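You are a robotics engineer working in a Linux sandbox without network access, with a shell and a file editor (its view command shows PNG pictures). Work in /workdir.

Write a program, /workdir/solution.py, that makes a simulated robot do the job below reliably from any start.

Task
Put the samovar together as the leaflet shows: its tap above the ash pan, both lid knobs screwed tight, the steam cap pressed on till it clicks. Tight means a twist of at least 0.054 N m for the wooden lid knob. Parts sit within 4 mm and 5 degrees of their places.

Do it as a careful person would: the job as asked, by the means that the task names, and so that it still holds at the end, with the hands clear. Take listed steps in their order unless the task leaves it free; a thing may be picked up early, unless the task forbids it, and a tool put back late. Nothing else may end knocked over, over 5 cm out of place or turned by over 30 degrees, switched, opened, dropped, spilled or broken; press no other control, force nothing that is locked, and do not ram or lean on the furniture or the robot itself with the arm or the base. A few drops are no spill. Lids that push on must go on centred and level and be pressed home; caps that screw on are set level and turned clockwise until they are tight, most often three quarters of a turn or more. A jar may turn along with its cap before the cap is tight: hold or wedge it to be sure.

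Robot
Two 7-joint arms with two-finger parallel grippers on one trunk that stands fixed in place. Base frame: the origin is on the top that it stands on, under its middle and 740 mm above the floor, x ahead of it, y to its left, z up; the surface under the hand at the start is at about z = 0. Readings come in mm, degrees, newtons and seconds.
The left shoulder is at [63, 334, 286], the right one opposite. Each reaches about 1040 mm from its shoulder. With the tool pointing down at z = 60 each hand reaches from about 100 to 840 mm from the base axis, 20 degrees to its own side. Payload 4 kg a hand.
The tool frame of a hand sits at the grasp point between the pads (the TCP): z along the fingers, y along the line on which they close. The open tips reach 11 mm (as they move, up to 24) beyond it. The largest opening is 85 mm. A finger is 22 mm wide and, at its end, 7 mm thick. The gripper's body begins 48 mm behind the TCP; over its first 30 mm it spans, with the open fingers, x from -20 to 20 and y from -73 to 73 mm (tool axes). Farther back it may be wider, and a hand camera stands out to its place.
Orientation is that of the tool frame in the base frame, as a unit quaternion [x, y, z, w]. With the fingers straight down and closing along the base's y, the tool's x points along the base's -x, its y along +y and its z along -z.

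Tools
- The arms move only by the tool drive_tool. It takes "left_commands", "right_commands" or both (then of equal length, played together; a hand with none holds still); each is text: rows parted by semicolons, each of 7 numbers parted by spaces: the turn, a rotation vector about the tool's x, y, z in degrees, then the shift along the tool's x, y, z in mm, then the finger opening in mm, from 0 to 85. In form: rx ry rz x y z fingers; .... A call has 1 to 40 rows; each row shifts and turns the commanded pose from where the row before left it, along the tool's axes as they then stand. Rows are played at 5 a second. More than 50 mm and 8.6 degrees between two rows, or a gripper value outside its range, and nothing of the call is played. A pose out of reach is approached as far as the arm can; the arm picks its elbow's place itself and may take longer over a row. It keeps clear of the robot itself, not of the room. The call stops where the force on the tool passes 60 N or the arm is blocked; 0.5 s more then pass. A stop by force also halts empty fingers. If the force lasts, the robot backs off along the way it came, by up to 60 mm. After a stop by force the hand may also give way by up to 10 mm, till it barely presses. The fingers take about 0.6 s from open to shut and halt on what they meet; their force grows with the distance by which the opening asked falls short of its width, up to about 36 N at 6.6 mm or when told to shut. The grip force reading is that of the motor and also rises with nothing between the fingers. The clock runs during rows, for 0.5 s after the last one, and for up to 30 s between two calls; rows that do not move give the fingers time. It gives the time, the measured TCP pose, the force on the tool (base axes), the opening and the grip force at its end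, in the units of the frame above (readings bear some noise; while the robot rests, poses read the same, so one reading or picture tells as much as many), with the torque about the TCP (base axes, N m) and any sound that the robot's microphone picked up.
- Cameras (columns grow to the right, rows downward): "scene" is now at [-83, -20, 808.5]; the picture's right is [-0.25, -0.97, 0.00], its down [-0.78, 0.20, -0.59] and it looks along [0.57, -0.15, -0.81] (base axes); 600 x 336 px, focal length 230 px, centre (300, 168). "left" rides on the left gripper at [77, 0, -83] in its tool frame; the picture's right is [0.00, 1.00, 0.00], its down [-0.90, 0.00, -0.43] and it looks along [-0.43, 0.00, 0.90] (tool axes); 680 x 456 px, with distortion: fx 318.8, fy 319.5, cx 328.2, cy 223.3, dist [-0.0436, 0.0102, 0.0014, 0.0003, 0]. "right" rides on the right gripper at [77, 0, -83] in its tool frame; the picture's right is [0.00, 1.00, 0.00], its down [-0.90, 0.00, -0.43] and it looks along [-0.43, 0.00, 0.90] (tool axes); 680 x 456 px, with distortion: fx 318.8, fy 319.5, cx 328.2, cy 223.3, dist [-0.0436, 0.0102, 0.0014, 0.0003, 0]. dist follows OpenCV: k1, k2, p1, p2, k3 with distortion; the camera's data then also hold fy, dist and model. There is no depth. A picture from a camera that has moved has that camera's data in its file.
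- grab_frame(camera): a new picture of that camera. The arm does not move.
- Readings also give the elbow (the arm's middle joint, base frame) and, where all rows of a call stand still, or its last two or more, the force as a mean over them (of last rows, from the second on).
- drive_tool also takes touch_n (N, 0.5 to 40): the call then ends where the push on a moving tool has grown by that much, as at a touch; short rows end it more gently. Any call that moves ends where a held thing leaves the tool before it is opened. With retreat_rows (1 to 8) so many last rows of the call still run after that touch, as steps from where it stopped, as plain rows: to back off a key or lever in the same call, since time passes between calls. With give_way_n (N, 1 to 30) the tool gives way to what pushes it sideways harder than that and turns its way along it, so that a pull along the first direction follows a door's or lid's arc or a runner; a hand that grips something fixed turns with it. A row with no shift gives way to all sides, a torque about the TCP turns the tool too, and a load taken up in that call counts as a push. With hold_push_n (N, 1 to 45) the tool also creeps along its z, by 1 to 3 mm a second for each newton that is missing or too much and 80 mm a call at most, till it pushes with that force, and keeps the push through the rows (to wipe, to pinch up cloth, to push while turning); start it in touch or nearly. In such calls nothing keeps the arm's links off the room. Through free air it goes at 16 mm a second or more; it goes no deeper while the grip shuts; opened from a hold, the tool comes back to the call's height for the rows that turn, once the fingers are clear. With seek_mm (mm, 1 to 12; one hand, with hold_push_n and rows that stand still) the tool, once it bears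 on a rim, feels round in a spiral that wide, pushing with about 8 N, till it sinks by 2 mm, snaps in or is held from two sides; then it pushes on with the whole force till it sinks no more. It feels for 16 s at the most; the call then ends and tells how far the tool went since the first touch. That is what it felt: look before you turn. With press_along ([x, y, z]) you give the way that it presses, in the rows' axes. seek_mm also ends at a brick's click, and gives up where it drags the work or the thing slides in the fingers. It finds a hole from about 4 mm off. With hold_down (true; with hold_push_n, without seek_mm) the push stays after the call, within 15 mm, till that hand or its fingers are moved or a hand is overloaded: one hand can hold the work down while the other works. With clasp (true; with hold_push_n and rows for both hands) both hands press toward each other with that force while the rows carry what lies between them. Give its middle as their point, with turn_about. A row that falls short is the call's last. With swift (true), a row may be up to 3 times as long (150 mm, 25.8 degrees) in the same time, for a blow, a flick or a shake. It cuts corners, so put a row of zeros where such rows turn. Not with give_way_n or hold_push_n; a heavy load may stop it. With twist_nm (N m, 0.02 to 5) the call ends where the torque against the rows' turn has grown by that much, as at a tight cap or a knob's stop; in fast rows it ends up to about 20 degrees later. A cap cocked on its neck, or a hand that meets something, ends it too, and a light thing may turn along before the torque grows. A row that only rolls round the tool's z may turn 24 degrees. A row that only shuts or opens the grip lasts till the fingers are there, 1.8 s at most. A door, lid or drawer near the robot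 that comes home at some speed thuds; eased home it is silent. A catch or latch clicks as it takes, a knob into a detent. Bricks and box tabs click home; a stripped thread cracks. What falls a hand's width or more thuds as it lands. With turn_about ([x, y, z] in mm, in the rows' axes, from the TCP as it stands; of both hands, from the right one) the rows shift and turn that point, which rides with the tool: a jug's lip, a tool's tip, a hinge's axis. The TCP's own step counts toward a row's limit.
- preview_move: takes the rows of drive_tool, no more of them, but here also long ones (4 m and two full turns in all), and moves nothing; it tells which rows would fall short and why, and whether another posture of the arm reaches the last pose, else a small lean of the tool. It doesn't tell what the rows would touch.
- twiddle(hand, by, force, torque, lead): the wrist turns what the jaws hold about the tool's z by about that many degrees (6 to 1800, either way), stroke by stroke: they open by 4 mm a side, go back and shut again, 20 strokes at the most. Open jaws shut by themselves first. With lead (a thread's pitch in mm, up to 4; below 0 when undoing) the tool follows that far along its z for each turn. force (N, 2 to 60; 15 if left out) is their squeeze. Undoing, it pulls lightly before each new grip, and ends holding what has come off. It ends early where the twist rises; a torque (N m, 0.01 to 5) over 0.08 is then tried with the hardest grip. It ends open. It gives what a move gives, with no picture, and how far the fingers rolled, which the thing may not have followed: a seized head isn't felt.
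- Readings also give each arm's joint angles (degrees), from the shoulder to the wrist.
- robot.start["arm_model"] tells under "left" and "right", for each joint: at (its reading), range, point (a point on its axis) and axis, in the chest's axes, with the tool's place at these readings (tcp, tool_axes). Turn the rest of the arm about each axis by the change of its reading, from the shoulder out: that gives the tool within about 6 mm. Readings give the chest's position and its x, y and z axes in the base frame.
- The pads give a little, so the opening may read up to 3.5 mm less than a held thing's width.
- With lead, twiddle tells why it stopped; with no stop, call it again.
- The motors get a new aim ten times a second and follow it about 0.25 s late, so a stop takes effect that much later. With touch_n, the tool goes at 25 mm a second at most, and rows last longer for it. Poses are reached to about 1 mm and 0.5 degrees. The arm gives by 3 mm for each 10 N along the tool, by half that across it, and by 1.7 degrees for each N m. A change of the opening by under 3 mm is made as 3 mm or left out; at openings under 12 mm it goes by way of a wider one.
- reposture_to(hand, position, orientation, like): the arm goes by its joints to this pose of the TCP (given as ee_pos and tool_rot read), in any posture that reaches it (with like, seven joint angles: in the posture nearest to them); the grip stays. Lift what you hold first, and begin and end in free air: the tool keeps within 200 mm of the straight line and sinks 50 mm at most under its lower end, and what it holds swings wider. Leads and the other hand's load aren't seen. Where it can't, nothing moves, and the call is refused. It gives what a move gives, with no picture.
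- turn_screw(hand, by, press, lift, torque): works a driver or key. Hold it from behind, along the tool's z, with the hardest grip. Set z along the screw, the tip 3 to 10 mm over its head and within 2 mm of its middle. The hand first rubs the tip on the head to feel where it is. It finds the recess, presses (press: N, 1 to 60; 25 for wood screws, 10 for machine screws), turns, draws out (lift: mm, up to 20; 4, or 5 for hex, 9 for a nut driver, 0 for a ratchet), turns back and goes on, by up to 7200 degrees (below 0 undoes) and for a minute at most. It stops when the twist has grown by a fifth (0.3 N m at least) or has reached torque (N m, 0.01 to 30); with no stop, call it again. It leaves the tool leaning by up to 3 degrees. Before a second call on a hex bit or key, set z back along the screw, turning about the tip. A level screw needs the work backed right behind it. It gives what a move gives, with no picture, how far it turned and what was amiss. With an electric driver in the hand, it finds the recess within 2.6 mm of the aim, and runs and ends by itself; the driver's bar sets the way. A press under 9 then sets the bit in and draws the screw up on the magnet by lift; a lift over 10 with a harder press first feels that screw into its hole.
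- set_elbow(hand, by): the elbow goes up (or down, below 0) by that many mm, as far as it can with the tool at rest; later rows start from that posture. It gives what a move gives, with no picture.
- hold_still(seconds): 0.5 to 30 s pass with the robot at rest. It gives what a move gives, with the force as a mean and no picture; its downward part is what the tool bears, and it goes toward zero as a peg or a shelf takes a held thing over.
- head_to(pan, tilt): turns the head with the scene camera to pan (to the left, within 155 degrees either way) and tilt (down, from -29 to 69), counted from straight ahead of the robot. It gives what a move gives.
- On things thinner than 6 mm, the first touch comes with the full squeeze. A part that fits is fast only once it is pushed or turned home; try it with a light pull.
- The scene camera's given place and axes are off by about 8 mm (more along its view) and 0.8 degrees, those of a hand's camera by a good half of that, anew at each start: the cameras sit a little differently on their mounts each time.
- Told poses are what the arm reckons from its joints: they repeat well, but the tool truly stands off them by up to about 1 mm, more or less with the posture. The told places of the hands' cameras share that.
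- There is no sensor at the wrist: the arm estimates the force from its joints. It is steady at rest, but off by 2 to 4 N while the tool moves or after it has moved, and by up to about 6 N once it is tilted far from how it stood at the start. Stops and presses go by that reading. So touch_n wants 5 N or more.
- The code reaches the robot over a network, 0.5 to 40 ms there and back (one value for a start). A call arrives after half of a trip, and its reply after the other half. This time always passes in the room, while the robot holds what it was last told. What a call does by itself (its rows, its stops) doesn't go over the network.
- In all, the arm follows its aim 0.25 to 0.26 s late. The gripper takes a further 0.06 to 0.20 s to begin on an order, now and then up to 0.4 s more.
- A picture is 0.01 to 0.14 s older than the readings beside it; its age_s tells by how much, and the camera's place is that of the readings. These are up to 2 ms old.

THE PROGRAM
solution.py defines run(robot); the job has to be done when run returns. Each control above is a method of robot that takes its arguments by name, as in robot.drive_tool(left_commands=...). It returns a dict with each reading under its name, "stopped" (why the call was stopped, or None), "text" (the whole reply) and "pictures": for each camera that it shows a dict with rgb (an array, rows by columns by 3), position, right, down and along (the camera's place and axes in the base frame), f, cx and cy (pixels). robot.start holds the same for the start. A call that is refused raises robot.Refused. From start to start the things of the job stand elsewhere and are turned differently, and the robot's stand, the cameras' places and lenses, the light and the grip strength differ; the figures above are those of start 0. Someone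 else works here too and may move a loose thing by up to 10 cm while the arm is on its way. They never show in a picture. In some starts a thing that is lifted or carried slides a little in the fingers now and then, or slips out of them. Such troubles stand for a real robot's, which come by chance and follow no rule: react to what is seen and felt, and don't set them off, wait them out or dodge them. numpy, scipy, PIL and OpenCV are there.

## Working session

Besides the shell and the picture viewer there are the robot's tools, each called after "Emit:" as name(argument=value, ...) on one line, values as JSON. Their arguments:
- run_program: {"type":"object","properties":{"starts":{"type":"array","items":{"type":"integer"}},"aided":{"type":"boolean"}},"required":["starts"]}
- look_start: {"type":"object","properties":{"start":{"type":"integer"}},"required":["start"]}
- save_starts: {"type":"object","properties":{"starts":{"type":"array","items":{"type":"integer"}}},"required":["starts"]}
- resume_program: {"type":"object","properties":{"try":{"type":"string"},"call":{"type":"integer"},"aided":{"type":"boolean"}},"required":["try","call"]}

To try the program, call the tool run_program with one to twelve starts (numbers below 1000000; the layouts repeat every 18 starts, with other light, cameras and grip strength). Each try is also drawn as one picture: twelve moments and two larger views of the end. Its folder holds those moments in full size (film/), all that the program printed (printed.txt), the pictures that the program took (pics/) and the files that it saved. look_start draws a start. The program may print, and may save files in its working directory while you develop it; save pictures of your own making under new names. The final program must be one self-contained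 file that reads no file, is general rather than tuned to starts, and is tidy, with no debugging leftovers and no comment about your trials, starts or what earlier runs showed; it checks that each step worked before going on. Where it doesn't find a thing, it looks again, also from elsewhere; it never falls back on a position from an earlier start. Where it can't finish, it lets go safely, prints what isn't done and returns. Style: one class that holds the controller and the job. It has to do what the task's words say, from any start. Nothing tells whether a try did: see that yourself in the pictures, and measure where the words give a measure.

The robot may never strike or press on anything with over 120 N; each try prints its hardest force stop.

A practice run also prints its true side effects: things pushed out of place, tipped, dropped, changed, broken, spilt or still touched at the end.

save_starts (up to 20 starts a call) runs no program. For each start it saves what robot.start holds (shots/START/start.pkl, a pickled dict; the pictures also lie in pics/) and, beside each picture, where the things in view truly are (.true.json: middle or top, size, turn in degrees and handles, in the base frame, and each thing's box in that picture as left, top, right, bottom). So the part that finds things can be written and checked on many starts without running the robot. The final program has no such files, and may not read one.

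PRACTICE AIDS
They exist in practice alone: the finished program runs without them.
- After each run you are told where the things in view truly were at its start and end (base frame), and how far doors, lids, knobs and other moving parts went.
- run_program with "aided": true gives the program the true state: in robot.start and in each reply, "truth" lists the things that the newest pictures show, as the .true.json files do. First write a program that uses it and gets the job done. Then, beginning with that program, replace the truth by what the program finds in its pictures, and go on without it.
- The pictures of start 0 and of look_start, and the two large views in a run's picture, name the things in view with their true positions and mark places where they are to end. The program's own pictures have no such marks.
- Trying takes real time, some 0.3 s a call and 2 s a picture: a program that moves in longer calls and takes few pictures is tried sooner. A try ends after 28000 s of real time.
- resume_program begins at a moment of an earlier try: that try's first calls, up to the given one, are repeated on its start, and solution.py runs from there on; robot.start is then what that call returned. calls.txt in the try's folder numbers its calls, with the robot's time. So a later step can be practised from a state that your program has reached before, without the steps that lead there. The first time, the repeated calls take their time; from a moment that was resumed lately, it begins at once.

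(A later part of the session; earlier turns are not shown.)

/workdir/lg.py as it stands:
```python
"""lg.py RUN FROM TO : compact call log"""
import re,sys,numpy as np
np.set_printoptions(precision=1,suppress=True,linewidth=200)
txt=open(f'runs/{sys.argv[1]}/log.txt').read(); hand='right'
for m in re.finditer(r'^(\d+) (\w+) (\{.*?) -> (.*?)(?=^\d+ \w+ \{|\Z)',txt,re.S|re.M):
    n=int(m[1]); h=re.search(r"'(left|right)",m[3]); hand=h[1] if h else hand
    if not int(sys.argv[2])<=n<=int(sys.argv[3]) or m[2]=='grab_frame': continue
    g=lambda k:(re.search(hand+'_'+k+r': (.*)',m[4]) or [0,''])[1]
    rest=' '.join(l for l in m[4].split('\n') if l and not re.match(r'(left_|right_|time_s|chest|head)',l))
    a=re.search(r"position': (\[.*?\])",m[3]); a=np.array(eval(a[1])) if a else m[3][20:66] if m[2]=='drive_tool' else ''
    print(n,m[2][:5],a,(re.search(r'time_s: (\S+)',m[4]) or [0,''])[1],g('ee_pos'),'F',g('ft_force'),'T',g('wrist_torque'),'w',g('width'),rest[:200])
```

Emit:
run_program(starts=[0,2,6,8,5], aided=true)

```text
start 0: the program ran to its end; ended at 390 s after 160 calls; force stops 0; side effects: none; picture: runs/011_start0/film.png
truly, at the start (base frame, mm): samovar foot middle [506.0, -165.0, 42.0], turned 58.0 degrees; fire grate middle [609.0, -456.0, 22.0], turned 89.0 degrees; samovar boiler middle [449.0, -428.0, 71.0], turned 89.0 degrees; flue pipe middle [388.0, -564.0, 83.0], turned 89.0 degrees; boiler lid middle [445.0, 39.0, 19.0], turned 90.0 degrees; teapot crown middle [575.0, 13.0, 29.0], turned 90.0 degrees; porcelain teapot middle [521.0, 193.0, 41.0], turned 180.0 degrees; tea strainer middle [646.0, 172.0, 29.0], turned 90.0 degrees; teapot lid middle [400.0, 194.0, 23.0], turned 90.0 degrees; ash pan middle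 [610.0, -351.0, 21.0], turned 89.0 degrees; tap plug middle [485.0, -569.0, 35.0], turned 89.0 degrees; wooden lid knob middle [650.0, -13.0, 21.0], turned 90.0 degrees; wooden lid knob middle [650.0, 42.0, 21.0], turned 90.0 degrees; steam cap middle [651.0, 97.0, 17.0], turned 90.0 degrees; boiler board middle [501.0, -454.0, 11.0], turned 89.0 degrees; samovar leaflet middle [206.0, 71.0, 133.0], turned 93.0 degrees
truly, at the end (base frame, mm): samovar foot middle [506.0, -165.0, 42.0], turned 58.0 degrees; fire grate middle [609.0, -456.0, 22.0], turned 89.0 degrees; samovar boiler middle [449.0, -428.0, 71.0], turned 89.0 degrees; flue pipe middle [388.0, -564.0, 83.0], turned 89.0 degrees; boiler lid middle [490.0, -18.0, 19.0], turned -16.0 degrees; teapot crown middle [576.0, 13.0, 29.0], turned 90.0 degrees; porcelain teapot middle [521.0, 193.0, 41.0], turned 180.0 degrees; tea strainer middle [646.0, 172.0, 29.0], turned 90.0 degrees; teapot lid middle [400.0, 194.0, 23.0], turned 90.0 degrees; ash pan middle [610.0, -351.0, 21.0], turned 89.0 degrees; wooden lid knob middle [445.0, -6.0, 34.0], turned 43.0 degrees; wooden lid knob middle [444.0, 86.0, 21.0], turned 88.0 degrees; steam cap middle [397.0, 41.0, 17.0], turned 154.0 degrees; samovar leaflet middle [206.0, 71.0, 133.0], turned 93.0 degrees; teapot board middle [526.0, 113.0, 4.0], turned 90.0 degrees; teal t-shirt middle [184.0, -661.0, 31.0], its own corners (two of the hem, then the upper outer ends) [[150.0, -633.0, 2.0], [208.0, -644.0, 1.0], [270.0, -629.0, 1.0], [136.0, -698.0, 1.0]], the middle of its top edge [241.0, -676.0, 22.0], 20% lying open
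160 wall {'drive_tool': 475, 'reposture_to': 426, 'grab_frame': 53, 'twiddle': 722} cpu 11 at 13:01:28

start 2: the program ran to its end; ended at 305 s after 195 calls; force stops 0; side effects: none; picture: runs/011_start2/film.png
truly, at the start (base frame, mm): samovar foot middle [474.0, -212.0, 42.0], turned 100.0 degrees; fire grate middle [614.0, -462.0, 22.0], turned 90.0 degrees; samovar boiler middle [453.0, -437.0, 71.0], turned 90.0 degrees; flue pipe middle [394.0, -575.0, 83.0], turned 90.0 degrees; boiler lid middle [443.0, 16.0, 19.0], turned 90.0 degrees; teapot crown middle [573.0, -9.0, 29.0], turned 90.0 degrees; porcelain teapot middle [519.0, 171.0, 41.0], turned 180.0 degrees; tea strainer middle [643.0, 151.0, 29.0], turned 90.0 degrees; teapot lid middle [397.0, 171.0, 23.0], turned 90.0 degrees; ash pan middle [613.0, -357.0, 21.0], turned 90.0 degrees; tap plug middle [491.0, -577.0, 35.0], turned 90.0 degrees; wooden lid knob middle [648.0, -34.0, 21.0], turned 90.0 degrees; wooden lid knob middle [648.0, 21.0, 21.0], turned 90.0 degrees; steam cap middle [648.0, 76.0, 17.0], turned 90.0 degrees; boiler board middle [506.0, -462.0, 11.0], turned 90.0 degrees; teapot board middle [523.0, 91.0, 4.0], turned 90.0 degrees
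truly, at the end (base frame, mm): samovar foot middle [474.0, -212.0, 42.0], turned 100.0 degrees; fire grate middle [614.0, -462.0, 22.0], turned 90.0 degrees; samovar boiler middle [453.0, -437.0, 71.0], turned 90.0 degrees; flue pipe middle [394.0, -575.0, 83.0], turned 90.0 degrees; boiler lid middle [443.0, 18.0, 19.0], turned 90.0 degrees; teapot crown middle [574.0, -9.0, 29.0], turned 90.0 degrees; porcelain teapot middle [519.0, 171.0, 41.0], turned 180.0 degrees; tea strainer middle [644.0, 151.0, 29.0], turned 90.0 degrees; teapot lid middle [398.0, 171.0, 23.0], turned 90.0 degrees; ash pan middle [613.0, -357.0, 21.0], turned 90.0 degrees; wooden lid knob middle [443.0, -29.0, 36.0], turned 105.0 degrees; wooden lid knob middle [444.0, 65.0, 37.0], turned -65.0 degrees; steam cap middle [399.0, 19.0, 30.0], turned 168.0 degrees; teapot board middle [524.0, 91.0, 4.0], turned 90.0 degrees; samovar leaflet middle [196.0, 66.0, 133.0], turned 88.0 degrees
195 wall {'drive_tool': 877, 'reposture_to': 382, 'grab_frame': 59} cpu 11 at 12:55:29

start 6: the program ran to its end; ended at 312 s after 148 calls; force stops 0; side effects: none; picture: runs/011_start6/film.png
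truly, at the start (base frame, mm): samovar foot middle [474.0, -153.0, 42.0], turned 97.0 degrees; fire grate middle [611.0, -449.0, 22.0], turned 91.0 degrees; samovar boiler middle [450.0, -426.0, 71.0], turned 91.0 degrees; flue pipe middle [392.0, -564.0, 83.0], turned 91.0 degrees; boiler lid middle [443.0, 37.0, 19.0], turned 88.0 degrees; teapot crown middle [572.0, 6.0, 29.0], turned 88.0 degrees; porcelain teapot middle [524.0, 188.0, 41.0], turned 178.0 degrees; tea strainer middle [648.0, 163.0, 29.0], turned 88.0 degrees; teapot lid middle [403.0, 193.0, 23.0], turned 88.0 degrees; ash pan middle [608.0, -344.0, 21.0], turned 91.0 degrees; tap plug middle [489.0, -566.0, 35.0], turned 91.0 degrees; wooden lid knob middle [646.0, -22.0, 21.0], turned 88.0 degrees; wooden lid knob middle [648.0, 33.0, 21.0], turned 88.0 degrees; steam cap middle [650.0, 88.0, 17.0], turned 88.0 degrees; boiler board middle [503.0, -450.0, 11.0], turned 91.0 degrees; samovar leaflet middle [237.0, 56.0, 133.0], turned 87.0 degrees
truly, at the end (base frame, mm): samovar foot middle [474.0, -153.0, 42.0], turned 97.0 degrees; samovar boiler middle [450.0, -426.0, 71.0], turned 91.0 degrees; flue pipe middle [392.0, -564.0, 83.0], turned 91.0 degrees; boiler lid middle [443.0, 37.0, 19.0], turned 88.0 degrees; teapot crown middle [572.0, -66.0, 32.0], turned 65.0 degrees; porcelain teapot middle [569.0, 24.0, 41.0], turned 95.0 degrees; tea strainer middle [574.0, 7.0, 95.0], turned -175.0 degrees; teapot lid middle [464.0, 154.0, 23.0], turned 89.0 degrees; ash pan middle [608.0, -344.0, 21.0], turned 91.0 degrees; wooden lid knob middle [646.0, -22.0, 21.0], turned 88.0 degrees; wooden lid knob middle [648.0, 33.0, 21.0], turned 88.0 degrees; steam cap middle [650.0, 88.0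, 17.0], turned 88.0 degrees; teapot board middle [526.0, 108.0, 4.0], turned 88.0 degrees; samovar leaflet middle [237.0, 56.0, 133.0], turned 87.0 degrees
148 wall {'drive_tool': 370, 'reposture_to': 639, 'grab_frame': 58} cpu 15 at 12:51:19

start 8: the program ran to its end; ended at 630 s after 326 calls; force stops 0; side effects: none; picture: runs/011_start8/film.png
truly, at the start (base frame, mm): samovar foot middle [502.0, -192.0, 42.0], turned 99.0 degrees; fire grate middle [618.0, -449.0, 22.0], turned 95.0 degrees; samovar boiler middle [456.0, -438.0, 71.0], turned 95.0 degrees; flue pipe middle [408.0, -579.0, 83.0], turned 95.0 degrees; boiler lid middle [435.0, 15.0, 19.0], turned 90.0 degrees; teapot crown middle [565.0, -10.0, 29.0], turned 90.0 degrees; porcelain teapot middle [510.0, 170.0, 41.0], turned 180.0 degrees; tea strainer middle [635.0, 150.0, 29.0], turned 90.0 degrees; teapot lid middle [389.0, 170.0, 23.0], turned 90.0 degrees; ash pan middle [608.0, -345.0, 21.0], turned 95.0 degrees; tap plug middle [505.0, -574.0, 35.0], turned 95.0 degrees; wooden lid knob middle [640.0, -35.0, 21.0], turned 90.0 degrees; wooden lid knob middle [640.0, 20.0, 21.0], turned 90.0 degrees; steam cap middle [640.0, 75.0, 17.0], turned 90.0 degrees; boiler board middle [511.0, -458.0, 11.0], turned 95.0 degrees; samovar leaflet middle [227.0, 79.0, 133.0], turned 86.0 degrees
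truly, at the end (base frame, mm): samovar foot middle [514.0, -187.0, 42.0], turned 111.0 degrees; fire grate middle [515.0, -187.0, 76.0], turned 126.0 degrees; samovar boiler middle [433.0, -291.0, 82.0], turned 104.0 degrees; flue pipe middle [510.0, -187.0, 142.0], turned 101.0 degrees; boiler lid middle [510.0, -187.0, 88.0], turned 100.0 degrees; teapot crown middle [510.0, -187.0, 224.0], turned 98.0 degrees; porcelain teapot middle [510.0, -187.0, 273.0], turned 99.0 degrees; tea strainer middle [510.0, -190.0, 295.0], turned 128.0 degrees; teapot lid middle [511.0, -195.0, 324.0], turned -81.0 degrees; ash pan middle [534.0, -179.0, 33.0], turned 112.0 degrees; tap plug middle [611.0, -130.0, 8.0], turned -129.0 degrees; wooden lid knob middle [640.0, -35.0, 21.0], turned 90.0 degrees; wooden lid knob middle [640.0, 20.0, 21.0], turned 90.0 degrees
326 wall {'drive_tool': 968, 'reposture_to': 1090, 'grab_frame': 119} cpu 28 at 13:10:45

start 5: the program ran to its end; ended at 754 s after 378 calls; force stops 0; side effects: none; picture: runs/011_start5/film.png
truly, at the start (base frame, mm): samovar foot middle [378.0, 84.0, 42.0], turned 56.0 degrees; fire grate middle [268.0, -197.0, 22.0], turned 46.0 degrees; samovar boiler middle [171.0, -66.0, 71.0], turned 46.0 degrees; flue pipe middle [33.0, -122.0, 83.0], turned 46.0 degrees; boiler lid middle [469.0, 257.0, 19.0], turned 52.0 degrees; teapot crown middle [556.0, 157.0, 29.0], turned 52.0 degrees; porcelain teapot middle [624.0, 333.0, 41.0], turned 142.0 degrees; tea strainer middle [710.0, 239.0, 29.0], turned 52.0 degrees; teapot lid middle [529.0, 407.0, 23.0], turned 52.0 degrees; ash pan middle [341.0, -121.0, 21.0], turned 46.0 degrees; tap plug middle [100.0, -192.0, 35.0],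 turned 46.0 degrees; wooden lid knob middle [599.0, 91.0, 21.0], turned 52.0 degrees; wooden lid knob middle [634.0, 134.0, 21.0], turned 52.0 degrees; steam cap middle [668.0, 177.0, 17.0], turned 52.0 degrees; samovar leaflet middle [374.0, 519.0, 133.0], turned 43.0 degrees; teapot board middle [579.0, 267.0, 4.0], turned 52.0 degrees
truly, at the end (base frame, mm): samovar foot middle [378.0, 84.0, 42.0], turned 56.0 degrees; samovar boiler middle [400.0, 68.0, 135.0], turned 56.0 degrees; flue pipe middle [377.0, 83.0, 167.0], turned 53.0 degrees; boiler lid middle [377.0, 82.0, 201.0], turned 55.0 degrees; teapot crown middle [377.0, 83.0, 249.0], turned 43.0 degrees; porcelain teapot middle [377.0, 84.0, 295.0], turned 55.0 degrees; tea strainer middle [378.0, 84.0, 317.0], turned 146.0 degrees; teapot lid middle [378.0, 84.0, 346.0], turned -94.0 degrees; tap plug middle [456.0, 30.0, 128.0], turned 52.0 degrees; steam cap middle [341.0, 107.0, 213.0], turned 33.0 degrees
378 wall {'drive_tool': 1269, 'reposture_to': 1580, 'grab_frame': 139} cpu 31 at 13:23:36
```

```bash
cd /workdir; grep -v -E '^[0-9]+ (base|take|load|grip)' runs/011_start0/lines.txt | cut -c1-420
```

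```text
20 mount right [-2.68, 1.97, -4.22, -0.37, 0.26, 0.68] [0.54, 0.62, 0.6, 0.63, 0.37, 0.59, 0.65, 0.79, 0.79, 0.75, 0.66, 0.68, 0.37, 0.76]
43 down t 98.7 [ 0.5 -0.3  4.7] yaw -0 F [-0.2, -0.7, 0.3] Tz 0.07 w 20.0 stopped in row 13 (right hand): the force on the tool changed by as much as was asked; the commanded pose now lies on the row's line, as far along as the tool got
44 twiddle t 133.4 [-0.9  0.7  3.8] yaw 180 F [-0.3, -0.8, 0.1] Tz -0.06 w 30.5 fingers rolled: 540.0 strokes: 4
46 twiddle t 177.6 [-0.6  2.   3.2] yaw 180 F [-1.0, 0.3, -0.7] Tz 0.02 w 29.2 fingers rolled: 540.0 strokes: 4
48 twiddle t 227.7 [0.  2.2 2.5] yaw -52 F [0.7, -0.9, -0.8] Tz -0.18 w 29.2 fingers rolled: 461.0 strokes: 5 stopped: the twist at the wrist rose to the torque asked for
56 seated left knob 0.64/60 [-0.5  0.4 -1.5  0.  -0.2  0.1] err [ 0.  -0.3 -0.1] 52.7 tilt 0
72 down t 272.1 [-0.1 -0.  -1.6] yaw -0 F [0.0, 0.4, -0.2] Tz 0.09 w 20.0 
76 stroke t 276.5 [ 0.3 -0.4 -1.9] yaw 24 F [-0.5, 0.0, 0.6] Tz -0.2 w 19.7 stopped in row 4 (right hand): the torque grew by the amount asked; the commanded pose is now the measured one
78 [([443.0, 89.0, 21.0], -91.0, [8.0, 34.0])]
81 stroke t 280.8 [ 1.4 -1.5 -2.2] yaw 32 F [-0.6, 0.7, -0.9] Tz -0.14 w 20.8 stopped in row 3 (right hand): the torque grew by the amount asked; the commanded pose is now the measured one
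83 [([443.0, 88.0, 21.0], -100.0, [8.0, 34.0])]
86 stroke t 286.8 [ 1.1 -1.8 -2. ] yaw -40 F [-1.6, -0.7, 3.2] Tz -0.18 w 20.8 
88 [([443.0, 88.0, 21.0], -180.0, [8.0, 34.0])]
91 stroke t 291.6 [ 1.4 -2.  -3.2] yaw 23 F [-0.4, 1.1, 0.7] Tz -0.1 w 20.8 stopped in row 4 (right hand): the torque grew by the amount asked; the commanded pose is now the measured one
93 [([443.0, 88.0, 21.0], 164.0, [8.0, 34.0])]
96 stroke t 295.8 [ 1.9 -2.8 -3.1] yaw 29 F [-0.3, -0.2, 1.2] Tz -0.2 w 20.8 stopped in row 3 (right hand): the torque grew by the amount asked; the commanded pose is now the measured one
98 [([443.0, 87.0, 21.0], 153.0, [8.0, 34.0])]
101 stroke t 299.8 [ 2.4 -2.6 -3. ] yaw 37 F [-0.6, -0.1, 1.5] Tz -0.08 w 19.2 stopped in row 2 (right hand): the torque grew by the amount asked; the commanded pose is now the measured one
103 [([444.0, 87.0, 21.0], 148.0, [8.0, 34.0])]
106 stroke t 305.7 [ 1.3 -2.8 -2.9] yaw -2 F [-0.5, 0.1, -0.2] Tz -0.09 w 19.2 stopped in row 6 (right hand): the torque grew by the amount asked; the commanded pose is now the measured one
108 [([443.0, 87.0, 21.0], 109.0, [8.0, 34.0])]
111 stroke t 310.3 [ 2.2 -3.1 -3.5] yaw 23 F [1.5, 0.9, -0.8] Tz -0.11 w 19.7 stopped in row 4 (right hand): the torque grew by the amount asked; the commanded pose is now the measured one
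113 [([444.0, 87.0, 21.0], 89.0, [8.0, 34.0])]
116 stroke t 314.4 [ 2.8 -3.7 -3.2] yaw 38 F [0.6, 0.9, 0.2] Tz -0.19 w 20.8 stopped in row 2 (right hand): the torque grew by the amount asked; the commanded pose is now the measured one
118 [([444.0, 86.0, 21.0], 88.0, [8.0, 34.0])]
126 seated right knob 0.43/60 [-0.9  0.9 -3.4 -0.  -0.   0.3] err [ 0.6 -1.1  4.7] -110.0 tilt 0
149 down t 373.0 [ 0.   0.1 -1.6] yaw -0 F [-1.5, 0.3, -0.6] Tz 0.15 w 14.9 
150 press 12 t 376.3 [ -0.5   0.3 -11.3] yaw 0 F [-1.0, -0.7, 4.0] Tz 0.02 w 14.9 
151 press 20 t 377.2 [ -0.4   0.3 -11.3] yaw 0 F [-1.0, -0.7, 4.1] Tz 0.03 w 14.9 
152 press 30 t 378.1 [ -0.4   0.2 -11.3] yaw -0 F [-0.9, -0.9, 3.9] Tz 0.01 w 14.9 
153 press 40 t 379.0 [ -0.4   0.2 -11.3] yaw -0 F [-0.8, -0.8, 3.9] Tz 0.03 w 14.9 
160 seated steam cap 0.44/29 [ 0.5 -0.3  0.9  0.1 -0.   0.1] err [-5.6 -1.9  0.8] -6.2 tilt 0
160 wall {'drive_tool': 475, 'reposture_to': 426, 'grab_frame': 53, 'twiddle': 722} cpu 11 at 13:01:28
```

```bash
cd /workdir && grep -v -E '^[0-9]+ (base|take|load|grip)' runs/011_start2/lines.txt | sed 's/the commanded pose.*//; s/(right hand)//; s/the force on the tool changed by as much as was asked/TOUCH/; s/the torque grew by the amount asked/TWIST/' | cut -c1-220; python lg.py 011_start0 43 48 | cut -c1-60; grep -A20 -E '^(43|44|46|48) ' runs/011_start0/log.txt | grep -E 'right_joint'
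```

```text
20 mount right [0.83, -0.81, 2.34, 0.24, 0.05, -0.11] [0.58, 0.67, 0.7, 0.63, 0.49, 0.71, 0.69, 0.81, 0.84, 0.8, 0.7, 0.69, 0.4, 0.8]
42 down t 95.9 [ 0.3 -0.   2.4] yaw -0 F [-1.5, 1.0, 0.0] Tz 0.13 w 14.8 stopped in row 16 : TOUCH; 
43 press 12 t 98.0 [0.5 0.2 2.4] yaw -0 F [-1.0, 1.4, 0.4] Tz 0.07 w 14.8 stopped in row 8 : TOUCH; 
44 press 20 t 101.0 [ 0.1 -0.   1.2] yaw -0 F [-1.3, 1.7, -0.2] Tz 0.13 w 14.8 heard: snap stopped in row 12 : TOUCH; 
45 press 30 t 104.9 [ 1.3  0.7 -2.8] yaw -0 F [-4.2, -4.1, 23.1] Tz 0.13 w 14.8 
46 press 40 t 108.0 [ 1.4  0.9 -2.9] yaw -0 F [-7.6, -8.6, 43.6] Tz 0.16 w 14.8 
53 seated steam cap 0.45/37 [ 0.4 -0.5 -1.9 -0.1  0.  -0.4] err [ 0.6  0.7 -5.7] -8.5 tilt 0
70 down t 148.1 [ 0.1 -0.2  3.7] yaw -0 F [-0.6, 0.8, -0.2] Tz 0.06 w 19.4 stopped in row 14 : TOUCH; 
74 stroke t 154.7 [-0.1 -0.3  4. ] yaw -40 F [-1.2, 0.9, -0.5] Tz -0.01 w 19.4 
76 [([442.0, -30.0, 37.0], 54.0, [24.0, 50.0])]
79 stroke t 161.3 [-0.3 -0.3  3.5] yaw -40 F [0.5, 1.0, -1.2] Tz 0.05 w 20.5 
81 [([442.0, -30.0, 37.0], -27.0, [24.0, 50.0])]
84 stroke t 166.0 [ 0.2 -0.2  3.7] yaw 27 F [-0.3, -0.2, 0.7] Tz 0.14 w 20.9 stopped in row 3 : TWIST; 
86 [([443.0, -30.0, 37.0], -40.0, [24.0, 50.0])]
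89 stroke t 171.1 [ 0.5 -0.2  3.5] yaw 22 F [-1.4, 0.1, 0.6] Tz -0.01 w 20.2 stopped in row 3 : TWIST; 
91 [([443.0, -29.0, 37.0], -60.0, [24.0, 50.0])]
94 stroke t 175.8 [ 0.6 -0.1  3.8] yaw 21 F [0.1, 0.8, 0.2] Tz 0.06 w 20.5 stopped in row 4 : TWIST; 
96 [([443.0, -29.0, 37.0], -79.0, [24.0, 50.0])]
99 stroke t 180.1 [ 0.8 -0.1  3.6] yaw 27 F [-1.1, 0.0, -1.0] Tz 0.05 w 20.9 stopped in row 3 : TWIST; 
101 [([443.0, -30.0, 37.0], -92.0, [24.0, 50.0])]
104 stroke t 186.6 [0.6 0.2 3.5] yaw -40 F [-0.5, 1.0, 0.2] Tz -0.04 w 19.4 
106 [([443.0, -30.0, 37.0], -172.0, [24.0, 50.0])]
109 stroke t 191.3 [1.1 0.3 4. ] yaw 37 F [-0.4, 1.6, -0.6] Tz 0.03 w 20.5 stopped in row 2 : TWIST; 
111 [([444.0, -29.0, 37.0], -175.0, [24.0, 50.0])]
114 stroke t 197.2 [1.2 0.3 3.8] yaw -40 F [0.0, -0.5, 1.0] Tz 0.04 w 20.5 
116 [([444.0, -29.0, 36.0], 105.0, [23.0, 49.0])]
125 seated left knob 0.65/65 [-0.7 -0.3 -0.3 -0.  -0.1 -0.2] err [0.4 0.1 1.1] 64.6 tilt 0
141 down t 242.9 [0.5 0.  4.4] yaw 0 F [0.1, 1.9, 1.2] Tz 0.1 w 19.4 stopped in row 14 : TOUCH; 
145 stroke t 247.0 [0.5 0.2 4.4] yaw 30 F [-0.4, 0.9, 1.2] Tz 0.01 w 19.4 stopped in row 3 : TWIST; 
147 [([444.0, 65.0, 37.0], -71.0, [24.0, 50.0])]
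150 stroke t 251.3 [0.2 0.1 4.4] yaw 37 F [-1.6, 0.9, -0.3] Tz 0.02 w 20.5 stopped in row 2 : TWIST; 
152 [([444.0, 65.0, 37.0], -74.0, [24.0, 50.0])]
155 stroke t 255.9 [0.1 0.  4.3] yaw 24 F [-1.6, 0.3, -0.1] Tz 0.07 w 20.5 stopped in row 3 : TWIST; 
157 [([443.0, 65.0, 37.0], -89.0, [24.0, 50.0])]
160 stroke t 260.5 [-0.   0.2  3.9] yaw 27 F [-0.8, 0.5, -1.0] Tz 0.08 w 20.9 stopped in row 3 : TWIST; 
162 [([444.0, 65.0, 37.0], -102.0, [24.0, 50.0])]
165 stroke t 264.7 [0.2 0.4 3.3] yaw 37 F [-0.4, 0.4, 0.4] Tz -0.07 w 19.4 stopped in row 2 : TWIST; 
167 [([444.0, 65.0, 37.0], -111.0, [24.0, 50.0])]
170 stroke t 270.9 [-0.6 -0.1  2.7] yaw -40 F [-2.0, 1.1, 0.9] Tz 0.11 w 19.1 
172 [([443.0, 65.0, 37.0], 173.0, [24.0, 50.0])]
175 stroke t 277.1 [0.1 0.3 0.6] yaw -40 F [0.4, 0.3, 2.0] Tz 0.06 w 19.1 
177 [([444.0, 65.0, 37.0], 82.0, [24.0, 50.0])]
180 stroke t 284.1 [ 0.2  0.7 -0.7] yaw -40 F [-1.0, 0.8, 2.5] Tz 0.03 w 19.1 
182 [([444.0, 66.0, 37.0], -8.0, [24.0, 50.0])]
185 stroke t 290.0 [ 0.5  0.6 -2.3] yaw -8 F [-2.4, -0.2, 0.7] Tz -0.04 w 19.1 stopped in row 7 : TWIST; 
187 [([444.0, 65.0, 37.0], -65.0, [24.0, 50.0])]
195 seated right knob 0.61/67 [ 0.9  0.   4.4  0.3 -0.   0.2] err [-0.4  1.  -1.5] 55.2 tilt 0
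195 wall {'drive_tool': 877, 'reposture_to': 382, 'grab_frame': 59} cpu 11 at 12:55:29
43 drive -0.000 0.000 -0.000 0.002 -0.004 1.000 0.000;- 98.7
44 twidd  133.4 [443.3, -7.5, 55.3] F [-0.3, -0.8, 0.1] T [0
46 twidd  177.6 [443.6, -6.2, 54.7] F [-1.0, 0.3, -0.7] T [-
48 twidd  227.7 [444.2, -6.0, 54.0] F [0.7, -0.9, -0.8] T [0
right_joint angles: [38.5, 42.9, -2.2, 93.9, 2.6, 43.3, 45.4]
right_joint angles: [60.5, 46.1, 33.3, 94.9, -31.4, 48.6, -106.7]
right_joint angles: [58.3, 45.6, 29.8, 94.3, -28.4, 48.0, -109.3]
right_joint angles: [36.9, 43.7, -5.6, 93.0, 6.5, 44.2, -10.2]
```

```bash
cd /workdir && for s in 6 8; do echo == $s; cat runs/011_start$s/lines.txt | sed 's/stopped in row/row/; s/(right.*//; s/(left.*//' | cut -c1-150 | head -48; done
```

```text
== 6
27 mount right [-1.98, -1.64, 1.28, -0.01, 0.06, -0.28] [0.64, 0.66, 0.62, 0.68, 0.49, 0.69, 0.71, 0.82, 0.85, 0.82, 0.72, 0.72, 0.42, 0.79]
40 mount left [4.1, 3.57, 0.5, -0.33, 0.46, 0.12] [0.62, 0.68, 0.57, 0.66, 0.71, 0.81, 0.84, 0.8, 0.7, 0.67, 0.56, 0.79]
47 base crown 0.64/632 [-0.2  0.2  0.7  0.3  0.4 -0.2] err [ 0.3 -0.7  0.8] 0.5 tilt 0
53 take teapot 0.62/747 [-0.1  0.1  1.3 -0.   0.   0.1] err [ 3.  -0.4  2.1] -0.3 tilt 0
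57 grip 8.1 teapot 0.37/397 [ 0.1  0.3 -0.  -0.1  0.1 -0.1] err [ 3.2 -0.7  2.2] -0.2 tilt 0
57 load 8.1 teapot 0.38/398 [ 0.  -0.   0.2  0.1  0.2  0.1] err [ 3.4 -0.7  2.3] -0.3 tilt 0
62 load 8.1 teapot 0.19/401 [-0.5 -0.   0.2  0.1 -0.3  0.2] err [ 0.3 -8.5 62.1] -0.3 tilt 27
64 insert teapot short [-0.2 -0.2  7.7] F [0.6, -1.0, -2.7] row 5 
67 insert teapot short [1.6 0.4 6.8] F [-0.2, -0.8, -0.9] row 5 
70 insert teapot short [-1.2  0.1  6.5] F [-0.3, -0.8, -2.3] row 6 
73 insert teapot short [ 0.7 -0.1  4.7] F [-0.1, 0.5, -2.0] row 7 
76 insert teapot short [0.2 0.9 3.6] F [0.2, 0.2, -2.5] row 8 
79 insert teapot short [-0.9 -1.2  1.8] F [-0.7, 0.2, -1.1] row 9 
86 seated teapot 0.15/768 [ 0.5  0.1  0.7  0.3 -0.4  0.6] err [  4.7 -16.9  36.9] 2.4 tilt 0
93 base teapot 0.18/714 [ 0.2 -0.2 -0.8 -0.2 -0.5 -0.3] err [  4.9 -18.6  36.1] 2.1 tilt 0
99 take strainer 0.59/285 [-0.2  0.2  0.1  0.  -0.   0.4] err [ 0.6  0.4 -0.2] 0.6 tilt 0
103 grip 53.9 strainer 0.59/143 [-0.2  0.2 -0.1 -0.2 -0.2  0.1] err [ 0.2  0.8 -0.1] 0.6 tilt 0
103 load 53.9 strainer 0.61/140 [ 0.3  0.  -0.4 -0.1 -0.3  0. ] err [0.2 0.7 0.3] 0.5 tilt 0
108 load 53.9 strainer 0.56/144 [ 0.3  0.1 -0.2  0.3  0.  -0. ] err [ 0.2  0.4 -0.2] 1.5 tilt 0
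110 insert strainer short [ 0.   0.2 -4.1] F [0.2, 0.6, 2.5] None
117 seated strainer 0.60/203 [-0.2  0.5  0.1  0.8  0.6 -0.3] err [-0.2  0.6  0. ] 1.2 tilt 0
124 base strainer 0.65/211 [-0.2 -0.4  0.9 -0.3  1.1  0.3] err [-0.4 -1.3  0.9] 1.5 tilt 0
130 take teapot lid 0.41/217 [ 0.1  0.   0.3  0.   0.  -0.1] err [-59.8  38.5   0.2] -1.3 tilt 0
134 grip 0.0 teapot lid 0.01/50 [-0.   0.1 -0.  -0.  -0.   0. ] err [-59.9  38.5   0.2] -1.3 tilt 0
134 load 0.0 teapot lid 0.01/50 [-0.   0.  -0.  -0.  -0.1  0. ] err [-59.9  38.6   0.2] -1.3 tilt 0
139 load 0.0 teapot lid 0.21/48 [-0.1  0.1  0.5 -0.3 -0.   0. ] err [ 109.4 -149.   111.2] 127.7 tilt 0
141 insert teapot lid short [-0.4 -0.3 -4.5] F [0.5, -0.1, 2.3] None
148 seated teapot lid 0.23/147 [ 0.3  0.3  0.6  0.1 -0.1  0. ] err [ 106.5 -145.4   97.2] 127.6 tilt 0
148 wall {'drive_tool': 370, 'reposture_to': 639, 'grab_frame': 58} cpu 15 at 12:51:19
== 8
27 mount right [1.64, 2.91, -2.95, -0.23, 0.07, -0.29] [0.58, 0.71, 0.73, 0.63, 0.56, 0.63, 0.68, 0.85, 0.84, 0.81, 0.69, 0.58, 0.45, 0.75]
40 mount left [-0.2, -2.18, 4.52, -0.13, -0.08, -0.4] [0.58, 0.71, 0.76, 0.57, 0.25, 0.7, 0.88, 0.84, 0.84, 0.69, 0.63, 0.54, 0.84]
47 base foot 0.59/971 [-0.4 -0.3 -0.8 -0.   0.   0.2] err [ 0.  -0.9 -2.3] 0.3 tilt 0
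53 take ash pan 0.71/419 [-0.   0.1  0.2 -0.   0.  -0. ] err [ 0.7 -0.3 -0.3] -0.3 tilt 0
57 grip 16.1 ash pan 0.70/65 [-0.2  0.2 -0.1  0.  -0.1  0.1] err [ 0.5 -0.4 -0.1] -0.4 tilt 0
57 load 16.1 ash pan 0.72/64 [ 0.3  0.  -0.5 -0.1  0.1  0.1] err [ 1.  -0.4  0.2] -0.4 tilt 0
62 load 16.1 ash pan 0.60/66 [ 0.6 -0.1 -0.6  0.1 -0.4  0.3] err [ 0.6 -0.5  1.3] -0.0 tilt 0
64 insert ash pan short [1.8 0.1 1.9] F [-0.4, -1.1, -1.7] None
71 seated ash pan 0.63/185 [ 0.4  0.3 -0.3  0.2  0.2  0.4] err [ 1.2 -0.3 -0.5] 0.7 tilt 0
71 base foot 0.56/957 [ 0.1  0.3  0.4 -0.   0.  -0. ] err [ 0.1 -0.6 -1.9] 0.3 tilt 0
77 take grate 0.59/314 [ 0.1 -0.2  0.5  0.  -0.   0.1] err [-0.1 -0.9 -0.2] 0.1 tilt 0
81 grip 13.9 grate 0.45/134 [-0.5  0.  -0.   0.  -0.  -0. ] err [ 0.1 -1.3 -0.2] 0.2 tilt 0
81 load 13.9 grate 0.45/136 [-0.   0.  -0.2  0.1  0.2 -0. ] err [ 0.  -1.2  0. ] 0.2 tilt 0
86 load 13.9 grate 0.51/133 [ 0.1  0.  -0.2 -0.1  0.2 -0. ] err [ 0.7 -0.6  0.1] 0.2 tilt 0
88 insert grate short [-0.4 -0.   0.9] F [-0.5, -0.9, 0.7] row 19 
95 seated grate 0.41/232 [-0.4  0.1  0.3 -0.2 -0.3 -0. ] err [ 0.3 -0.5 -0.2] 0.2 tilt 0
95 base foot 0.58/812 [ 0.1 -0.6 -0.1 -0.  -0.  -0.1] err [ 0.2 -1.3 -2. ] 0.2 tilt 0
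101 take boiler 0.65/1215 [-0.2 -0.2 -0.3 -0.   0.   0.3] err [ 0.5 -0.5  0. ] 0.3 tilt 0
105 grip 4.0 boiler 0.55/436 [ 0.3  1.2 -0.   0.2  0.3 -0.5] err [ 0.7 -0.8  0.4] 0.8 tilt 0
105 load 4.0 boiler 0.58/439 [ 0.1  0.2 -0.4 -0.2  0.  -0.1] err [ 0.1 -0.9  0.6] 0.9 tilt 0
110 load 4.0 boiler 0.49/446 [ 0.2  0.2 -0.7 -0.4 -0.1  0.2] err [ 0.6 -0.8  2.5] 0.8 tilt 1
112 insert boiler short [-1.   0.6  1.2] F [-2.2, -0.9, -4.5] row 12 
119 seated boiler 0.12/1222 [-0.1  0.1  0.2 -0.   0.3 -0.2] err [ 94.  106.5 135.9] -5.1 tilt 66
119 base boiler 0.12/1212 [ 0.  -0.1  0.1 -0.1  0.1 -0. ] err [ 94.1 106.4 136. ] -5.1 tilt 66
126 take tap plug 0.67/144 [ 0.   0.  -0.1  0.   0.   0.1] err [ 0.3 -1.  -0. ] -0.1 tilt 0
130 grip 27.6 tap plug 0.52/86 [-0.  -0.1 -0.   0.3  0.  -0.1] err [ 0.3 -0.6  0. ] -0.0 tilt 0
130 load 27.6 tap plug 0.54/87 [-0.5  0.   0.3  0.1  1.1 -0. ] err [ 0.8 -0.5 -0.2] 0.0 tilt 0
135 load 27.6 tap plug 0.54/87 [ 0.4  0.  -0.6  0.   0.6  0.1] err [ 1.6 -0.8  0.3] -0.1 tilt 0
137 insert tap plug short [-0.5  0.1 -4.9] F [-1.5, 0.8, 0.5] None
145 seated tap plug 0.16/114 [-0.4  0.1 -0.2 -0.1  0.   1. ] err [-22.6 -49.3 102.7] -131.0 tilt 100
145 base boiler 0.10/910 [-0.2  0.1  0.1 -0.   0.1  0.2] err [ 95.3 111.1 136.1] -5.0 tilt 66
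152 take flue pipe 0.71/397 [-0.2  0.1  0.2 -0.   0.   0.1] err [ 0.2 -1.2  0.5] 0.8 tilt 0
156 grip 41.9 flue pipe 0.65/199 [ 0.2  0.1  0.   0.1 -0.2 -0.1] err [0.4 0.1 0.5] 0.9 tilt 0
156 load 41.9 flue pipe 0.67/202 [-0.2  0.   0.5  0.   0.   0. ] err [0.4 0.3 0.1] 0.9 tilt 0
162 load 41.9 flue pipe 0.68/199 [-0.3  0.1  1.  -0.   0.2  0. ] err [-0.1 -0.4  0.2] 1.1 tilt 0
164 insert flue pipe short [ 0.5  0.7 -2.9] F [-0.1, -0.5, 1.4] None
171 seated flue pipe 0.27/386 [ 0.5  0.1 -0.4 -0.1 -0.   0. ] err [-0.6 -3.5 21.5] 0.2 tilt 0
171 base boiler 0.11/957 [-0.5 -0.1 -0.3  0.1  0.4  0.6] err [ 99.3 110.9 135.8] -4.4 tilt 66
178 take lid 0.67/825 [ 0.2  0.1  0.4 -0.   0.   0.1] err [ 0.6 -0.4  0.2] 0.1 tilt 0
182 grip 49.9 lid 0.68/405 [ 0.3  0.2 -0.1  0.  -0.1 -0.3] err [ 0.5 -0.1  0.3] 0.5 tilt 0
182 load 49.9 lid 0.68/407 [ 0.1  0.  -0.1  0.  -0.  -0. ] err [ 0.5 -0.   0.3] 0.5 tilt 0
189 load 49.9 lid 0.62/410 [ 0.  -0.  -0.5  0.1 -0.2  0. ] err [-0.1 -0.9  0.5] 0.2 tilt 0
191 insert lid short [-0.1  0.  -3.8] F [-1.0, -0.7, -0.4] None
198 seated lid 0.09/440 [-0.6  0.1 -0.5 -0.4 -0.   0.4] err [  0.2  -2.6 108.5] -0.4 tilt 0
198 base lid 0.08/486 [ 0.2 -0.4  0.3 -0.3 -0.2  0.7] err [ -4.1  -7.5 108.8] 0.3 tilt 0
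204 take steam cap 0.75/64 [ 0.4  0.   0.7 -0.   0.   0.4] err [ 0.7 -0.5  0.5] 0.9 tilt 0
208 grip 14.9 steam cap 0.60/14 [-0.7  0.2 -0.  -0.  -0.  -0. ] err [ 1.2 -1.   0.5] -9.1 tilt 0
208 load 14.9 steam cap 0.61/14 [-0.2  0.   0.  -0.   0.1 -0. ] err [ 1.3 -1.1  0.5] -9.1 tilt 0
```

```bash
cd /workdir && cat > ln.sh <<'EOF'
#!/bin/bash
# ln.sh RUN [regex]
grep -E "${2:-.}" runs/$1/lines.txt | sed 's/stopped in row/row/; s/(right hand).*//; s/(left hand).*//; s/  */ /g; s/\[ /[/g; s/ \]/]/g; s/-0\. /0 /g; s/\. / /g; s/\.\]/]/g' | cut -c1-${3:-170}
EOF
chmod +x ln.sh; ./ln.sh 011_start8 'teapot|crown|strainer' | grep -v -E 'base|take'; echo; ./ln.sh 011_start5 | grep -v -E ' (grip|base) '
```

```text
238 grip 76.9 crown 0.59/330 [-0.4 0.3 0 -0.1 0 0] err [-0.1 -0.5 0.2] 0.4 tilt 0
238 load 76.9 crown 0.59/328 [0 0 0 0 0 -0] err [-0.1 -0.4 0.2] 0.4 tilt 0
244 load 76.9 crown 0.60/329 [0 0.1 0.2 0 -0.4 -0] err [-0.1 0.4 0.1] 0.3 tilt 0
246 insert crown short [-0.1 0.3 -4.7] F [-0.4, -0.7, -0.1] None
253 seated crown 0.25/514 [-0.3 0 0.1 0.2 0.2 -0] err [0.9 2.3 16.8] 0.3 tilt 0
263 grip 8.1 teapot 0.32/382 [-0.2 0.1 -0.2 0 0.2 -0.1] err [2.3 -0.3 1.4] 0.2 tilt 0
263 load 8.1 teapot 0.36/386 [0.2 0 -1.2 0.1 -0.8 0] err [1.7 -0.2 1.7] 0.1 tilt 0
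268 load 8.1 teapot 0.24/383 [0.5 0.1 0.4 -0.1 0.5 0.3] err [1.8 -6.2 49.9] 0.1 tilt 20
270 insert teapot short [-0.1 0.4 -2.4] F [-2.0, 0.8, 2.9] None
277 seated teapot 0.30/784 [-0.4 0 -0.8 0.7 0.6 -0.1] err [1 -3.6 23.8] 0.3 tilt 11
287 grip 53.9 strainer 0.40/129 [-0.1 0.3 -0.1 0.1 0 0.1] err [0.4 -1 0.3] 0.2 tilt 0
287 load 53.9 strainer 0.41/130 [0.3 0 -0.6 0.1 0.1 0] err [0.6 -0.8 1] 0.2 tilt 0
292 load 53.9 strainer 0.57/124 [0.5 -0.1 -0.4 0.4 -0.3 0] err [0.1 -1.1 0.5] -0.1 tilt 0
294 insert strainer short [-0.5 -1.3 -3.1] F [-1.2, -0.4, -0.6] None
301 seated strainer 0.43/219 [-0.1 -0.5 -2 0.4 0.8 -0.1] err [1.6 -4.2 11.8] 0.7 tilt 11
312 grip 13.9 teapot lid 0.71/84 [-0.1 0.5 0 0 0 -0] err [-0.1 -0.2 -0.1] 0.1 tilt 0
312 load 13.9 teapot lid 0.71/86 [0 0 -0.3 0 0.2 -0] err [-0.1 -0.4 0.2] 0.1 tilt 0
317 load 13.9 teapot lid 0.59/84 [0 -0.1 0 0.2 -0.4 0] err [1.1 -1.1 0.1] 0.2 tilt 0
319 insert teapot lid short [0 -0.3 -3.9] F [-2.4, -1.2, 2.1] None
326 seated teapot lid 0.71/95 [-0.2 -0.8 0 0.7 0.2 -0] err [0.1 -1.6 4] 0.2 tilt 11

31 mount right [-3.87, 2.69, -4.52, -0.5, 0.37, 0.16] [0.6, 0.66, 0.64, 0.59, 0.46, 0.65, 0.67, 0.85, 0.8, 0.75, 0.65, 0.61, 0.44, 0.77]
44 mount left [7.28, 0.64, -7.37, 0.41, -0.28, 0.62] [0.62, 0.72, 0.74, 0.61, 0.68, 0.86, 0.85, 0.84, 0.68, 0.72, 0.55, 0.84]
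57 take ash pan 0.65/385 [0.3 -0.1 0 0 0 -0.1] err [1.3 -0.1 -0.4] -0.7 tilt 0
61 load 16.0 ash pan 0.63/182 [0.3 0.1 -0.7 0 -0.3 -0] err [1.6 0 0.4] -0.3 tilt 0
66 load 16.0 ash pan 0.60/185 [0.4 -0.1 -0.5 -0.1 -0.4 -0] err [1 0.1 0.8] 0.1 tilt 1
68 insert ash pan short [1.3 -0.3 1.2] F [0.8, 0.7, -1.7] None
75 seated ash pan 0.53/126 [0 0.6 -1.2 -0.4 -0.5 0.1] err [-0.8 0.6 -0.7] 0.3 tilt 0
88 take grate 0.60/316 [0.3 -0.3 0.9 0 0 0.1] err [0.2 1.1 0.3] 0.1 tilt 0
92 load 13.9 grate 0.51/127 [-0.3 0.1 0.1 0.1 0.3 0] err [0.3 0.3 0.2] 0.1 tilt 0
97 load 13.9 grate 0.53/132 [-0.3 0 0.2 0 0 -0] err [-0.2 -1 0.4] 0.2 tilt 0
99 insert grate short [-0.2 -0.1 0.6] F [0.4, -0.1, 0.6] row 19 
106 seated grate 0.37/237 [-0.3 0.1 0.4 0.1 0.6 0] err [-0.6 0.4 0.6] 0.2 tilt 0
119 take boiler 0.66/1171 [0 -0.2 0.3 0 0 0.3] err [1 -0.1 0.6] -0.6 tilt 0
123 load 4.1 boiler 0.57/397 [0.1 0 0.1 0 0 -0.1] err [0.6 0.3 0.5] -0.6 tilt 0
128 load 4.1 boiler 0.54/400 [0.4 -0.1 0.1 -0.3 0.2 -0.4] err [0.2 -0.1 1.8] -0.2 tilt 1
130 insert boiler short [0.1 0.9 1.1] F [-0.2, 0.4, -4.0] row 13 
137 seated boiler 0.63/1177 [0.1 0.2 -0.4 0.5 0 0.5] err [0.7 0.5 0.8] 0.9 tilt 0
150 take tap plug 0.53/175 [0.1 0.2 0.5 0 0 -0.5] err [-0.2 0.1 0.4] 0.1 tilt 0
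154 load 28.1 tap plug 0.53/84 [0 0 -0.3 0.1 0.7 0.1] err [0.5 0.8 0.7] -0.1 tilt 1
159 load 28.1 tap plug 0.59/86 [0.6 0.3 -0.8 0.1 -1.3 -0] err [-0.8 0.3 1.2] 0.4 tilt 0
161 insert tap plug short [1.1 -0.6 -2.2] F [1.6, -0.5, 4.2] None
169 seated tap plug 0.55/118 [0.7 -0.4 3.4 -0.6 -0.1 -0.1] err [0.1 -0.8 1.6] 0.3 tilt 0
175 take flue pipe 0.73/399 [0.3 -0.2 0.4 0 0 1.1] err [-0.2 0.2 0.1] 1.4 tilt 0
179 load 42.0 flue pipe 0.75/211 [-0.1 0 0.2 0 -0.1 -0] err [0.5 0.6 -0.1] 1.5 tilt 0
185 load 42.0 flue pipe 0.72/209 [-0.2 0 0.4 -0.1 0.1 -0] err [0.5 0 0.2] 2.4 tilt 0
187 insert flue pipe short [0 0.2 -0.6] F [0.7, 0.0, -0.1] row 14 
194 seated flue pipe 0.83/393 [-0.3 0.1 -0.1 0.3 -0.1 -0.3] err [0.2 0 -0.1] 2.1 tilt 0
210 take lid 0.65/848 [0.3 -0.2 0.5 0 0 -0.1] err [1.2 0.4 0.8] -0.5 tilt 0
214 load 50.0 lid 0.65/409 [0.2 0 -0.3 0 0 -0] err [0.9 -0.1 1.3] -0.4 tilt 0
224 load 50.0 lid 0.56/409 [0.1 0.1 -0.4 0 -0.3 -0.1] err [1.3 -0.2 1.7] 0.2 tilt 0
226 insert lid short [0.3 -0.4 0.6] F [0.6, -0.6, -1.2] row 33 
233 seated lid 0.61/533 [-0.3 0.1 -0.4 -0.2 0.3 0.4] err [0.8 0.3 0.7] 0.6 tilt 0
246 take steam cap 0.67/64 [0.1 0.5 0.4 0 0 0.2] err [-0.8 0.8 0.8] -0.1 tilt 0
250 load 14.8 steam cap 0.53/15 [-0.1 0 0.1 -0.1 -0.1 -0] err [-0.9 0.6 0.8] -7.1 tilt 1
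256 load 14.8 steam cap 0.57/15 [0.4 -0.1 -1.2 0.1 0.7 -0] err [0.1 -0.4 1.3] -6.9 tilt 1
257 down t 516.3 [-0.1 0 2] yaw -0 F [1.8, -1.0, 2.3] Tz -0.05 w 14.8 row 13 
258 press 12 t 518.5 [0.2 -0.1 1.9] yaw -0 F [1.5, -1.2, 2.7] Tz -0.11 w 14.8 row 8 
259 press 20 t 522.3 [0.3 -0.2 -3.6] yaw 0 F [0.2, -0.9, 1.6] Tz -0.12 w 14.8 heard: snap row 17 
260 press 30 t 525.2 [0.5 -0.3 -3.8] yaw 0 F [-4.5, 3.2, 22.8] Tz -0.04 w 14.8 
261 press 40 t 528.1 [0.6 -0.4 -3.9] yaw -0 F [-6.9, 5.6, 43.8] Tz -0.01 w 14.8 
268 seated steam cap 0.36/38 [-0.6 -0.2 -1.2 0 0.2 -0.1] err [-1 0.1 -6.4] -7.9 tilt 0
281 take crown 0.62/645 [0.2 -0.2 0 0 0 -0.2] err [0.9 0.5 0.4] -0.4 tilt 0
285 load 76.8 crown 0.59/333 [0.3 0 -0.5 0.1 0.2 0] err [1 0.3 1.1] -0.4 tilt 0
290 load 76.8 crown 0.61/328 [0.1 0.2 -0.6 0.1 -0.3 -0] err [0.8 0.8 1.7] 0.1 tilt 0
292 insert crown short [-0.8 0.3 0.9] F [-2.9, 1.5, -0.9] row 14 
299 seated crown 0.61/592 [0 -0.2 0.4 0.4 -0.3 0.1] err [0.9 0.3 0.9] 0.2 tilt 0
312 take teapot 0.58/754 [0.1 0 0.5 0 0 -0.1] err [1.3 -1.7 1.5] -0.1 tilt 0
316 load 8.0 teapot 0.39/418 [-0.1 0 -1 0.2 -0.7 0.2] err [0.6 -0.1 1.9] 0.2 tilt 0
321 load 8.0 teapot 0.12/408 [0 0 0 0 0.3 0] err [-0.7 -1.1 23.6] -0.6 tilt 9
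323 insert teapot short [0.7 0.1 0.6] F [1.1, -0.7, -1.6] row 8 
330 seated teapot 0.61/762 [-0.2 0.1 0.4 0.1 -0.3 -0.7] err [-0.4 -1.3 1.5] 0.3 tilt 0
336 take strainer 0.50/292 [0 0.2 0.3 0 0 0.3] err [-0.3 0.9 0.5] -0.2 tilt 0
340 load 54.1 strainer 0.51/147 [0.2 0 -0.1 0 -0.3 0] err [0 0.9 0.6] -0.2 tilt 0
345 load 54.1 strainer 0.56/143 [-0.1 0.1 0 -0.2 0.4 0] err [-0.5 -0.3 1.2] 0.0 tilt 0
347 insert strainer short [0.2 0 -0.5] F [0.6, -0.1, 1.0] row 26 
354 seated strainer 0.67/249 [-0.2 -0.7 0.2 -0.4 0.4 0] err [-0.4 -0.6 1.2] 0.0 tilt 0
360 take teapot lid 0.85/219 [0.2 -0.1 0.3 0 0 -0] err [-0.1 0.5 0.7] -0.1 tilt 0
364 load 13.9 teapot lid 0.74/79 [-0.2 0 -0.1 -0.1 0.4 0] err [-0.2 -0.1 0.8] -0.1 tilt 0
369 load 13.9 teapot lid 0.58/84 [-0.4 0.1 0 -0.4 0.8 -0] err [0.1 -0.7 0.6] 0.2 tilt 0
371 insert teapot lid short [0.2 -0.2 0] F [-1.0, -0.5, -0.6] row 10 
378 seated teapot lid 0.60/173 [0.2 0.8 0.7 0.4 0.5 0.1] err [-0.1 -0.1 1.2] 0.3 tilt 0
378 wall {'drive_tool': 1269, 'reposture_to': 1580, 'grab_frame': 139} cpu 31 at 13:23:36
```

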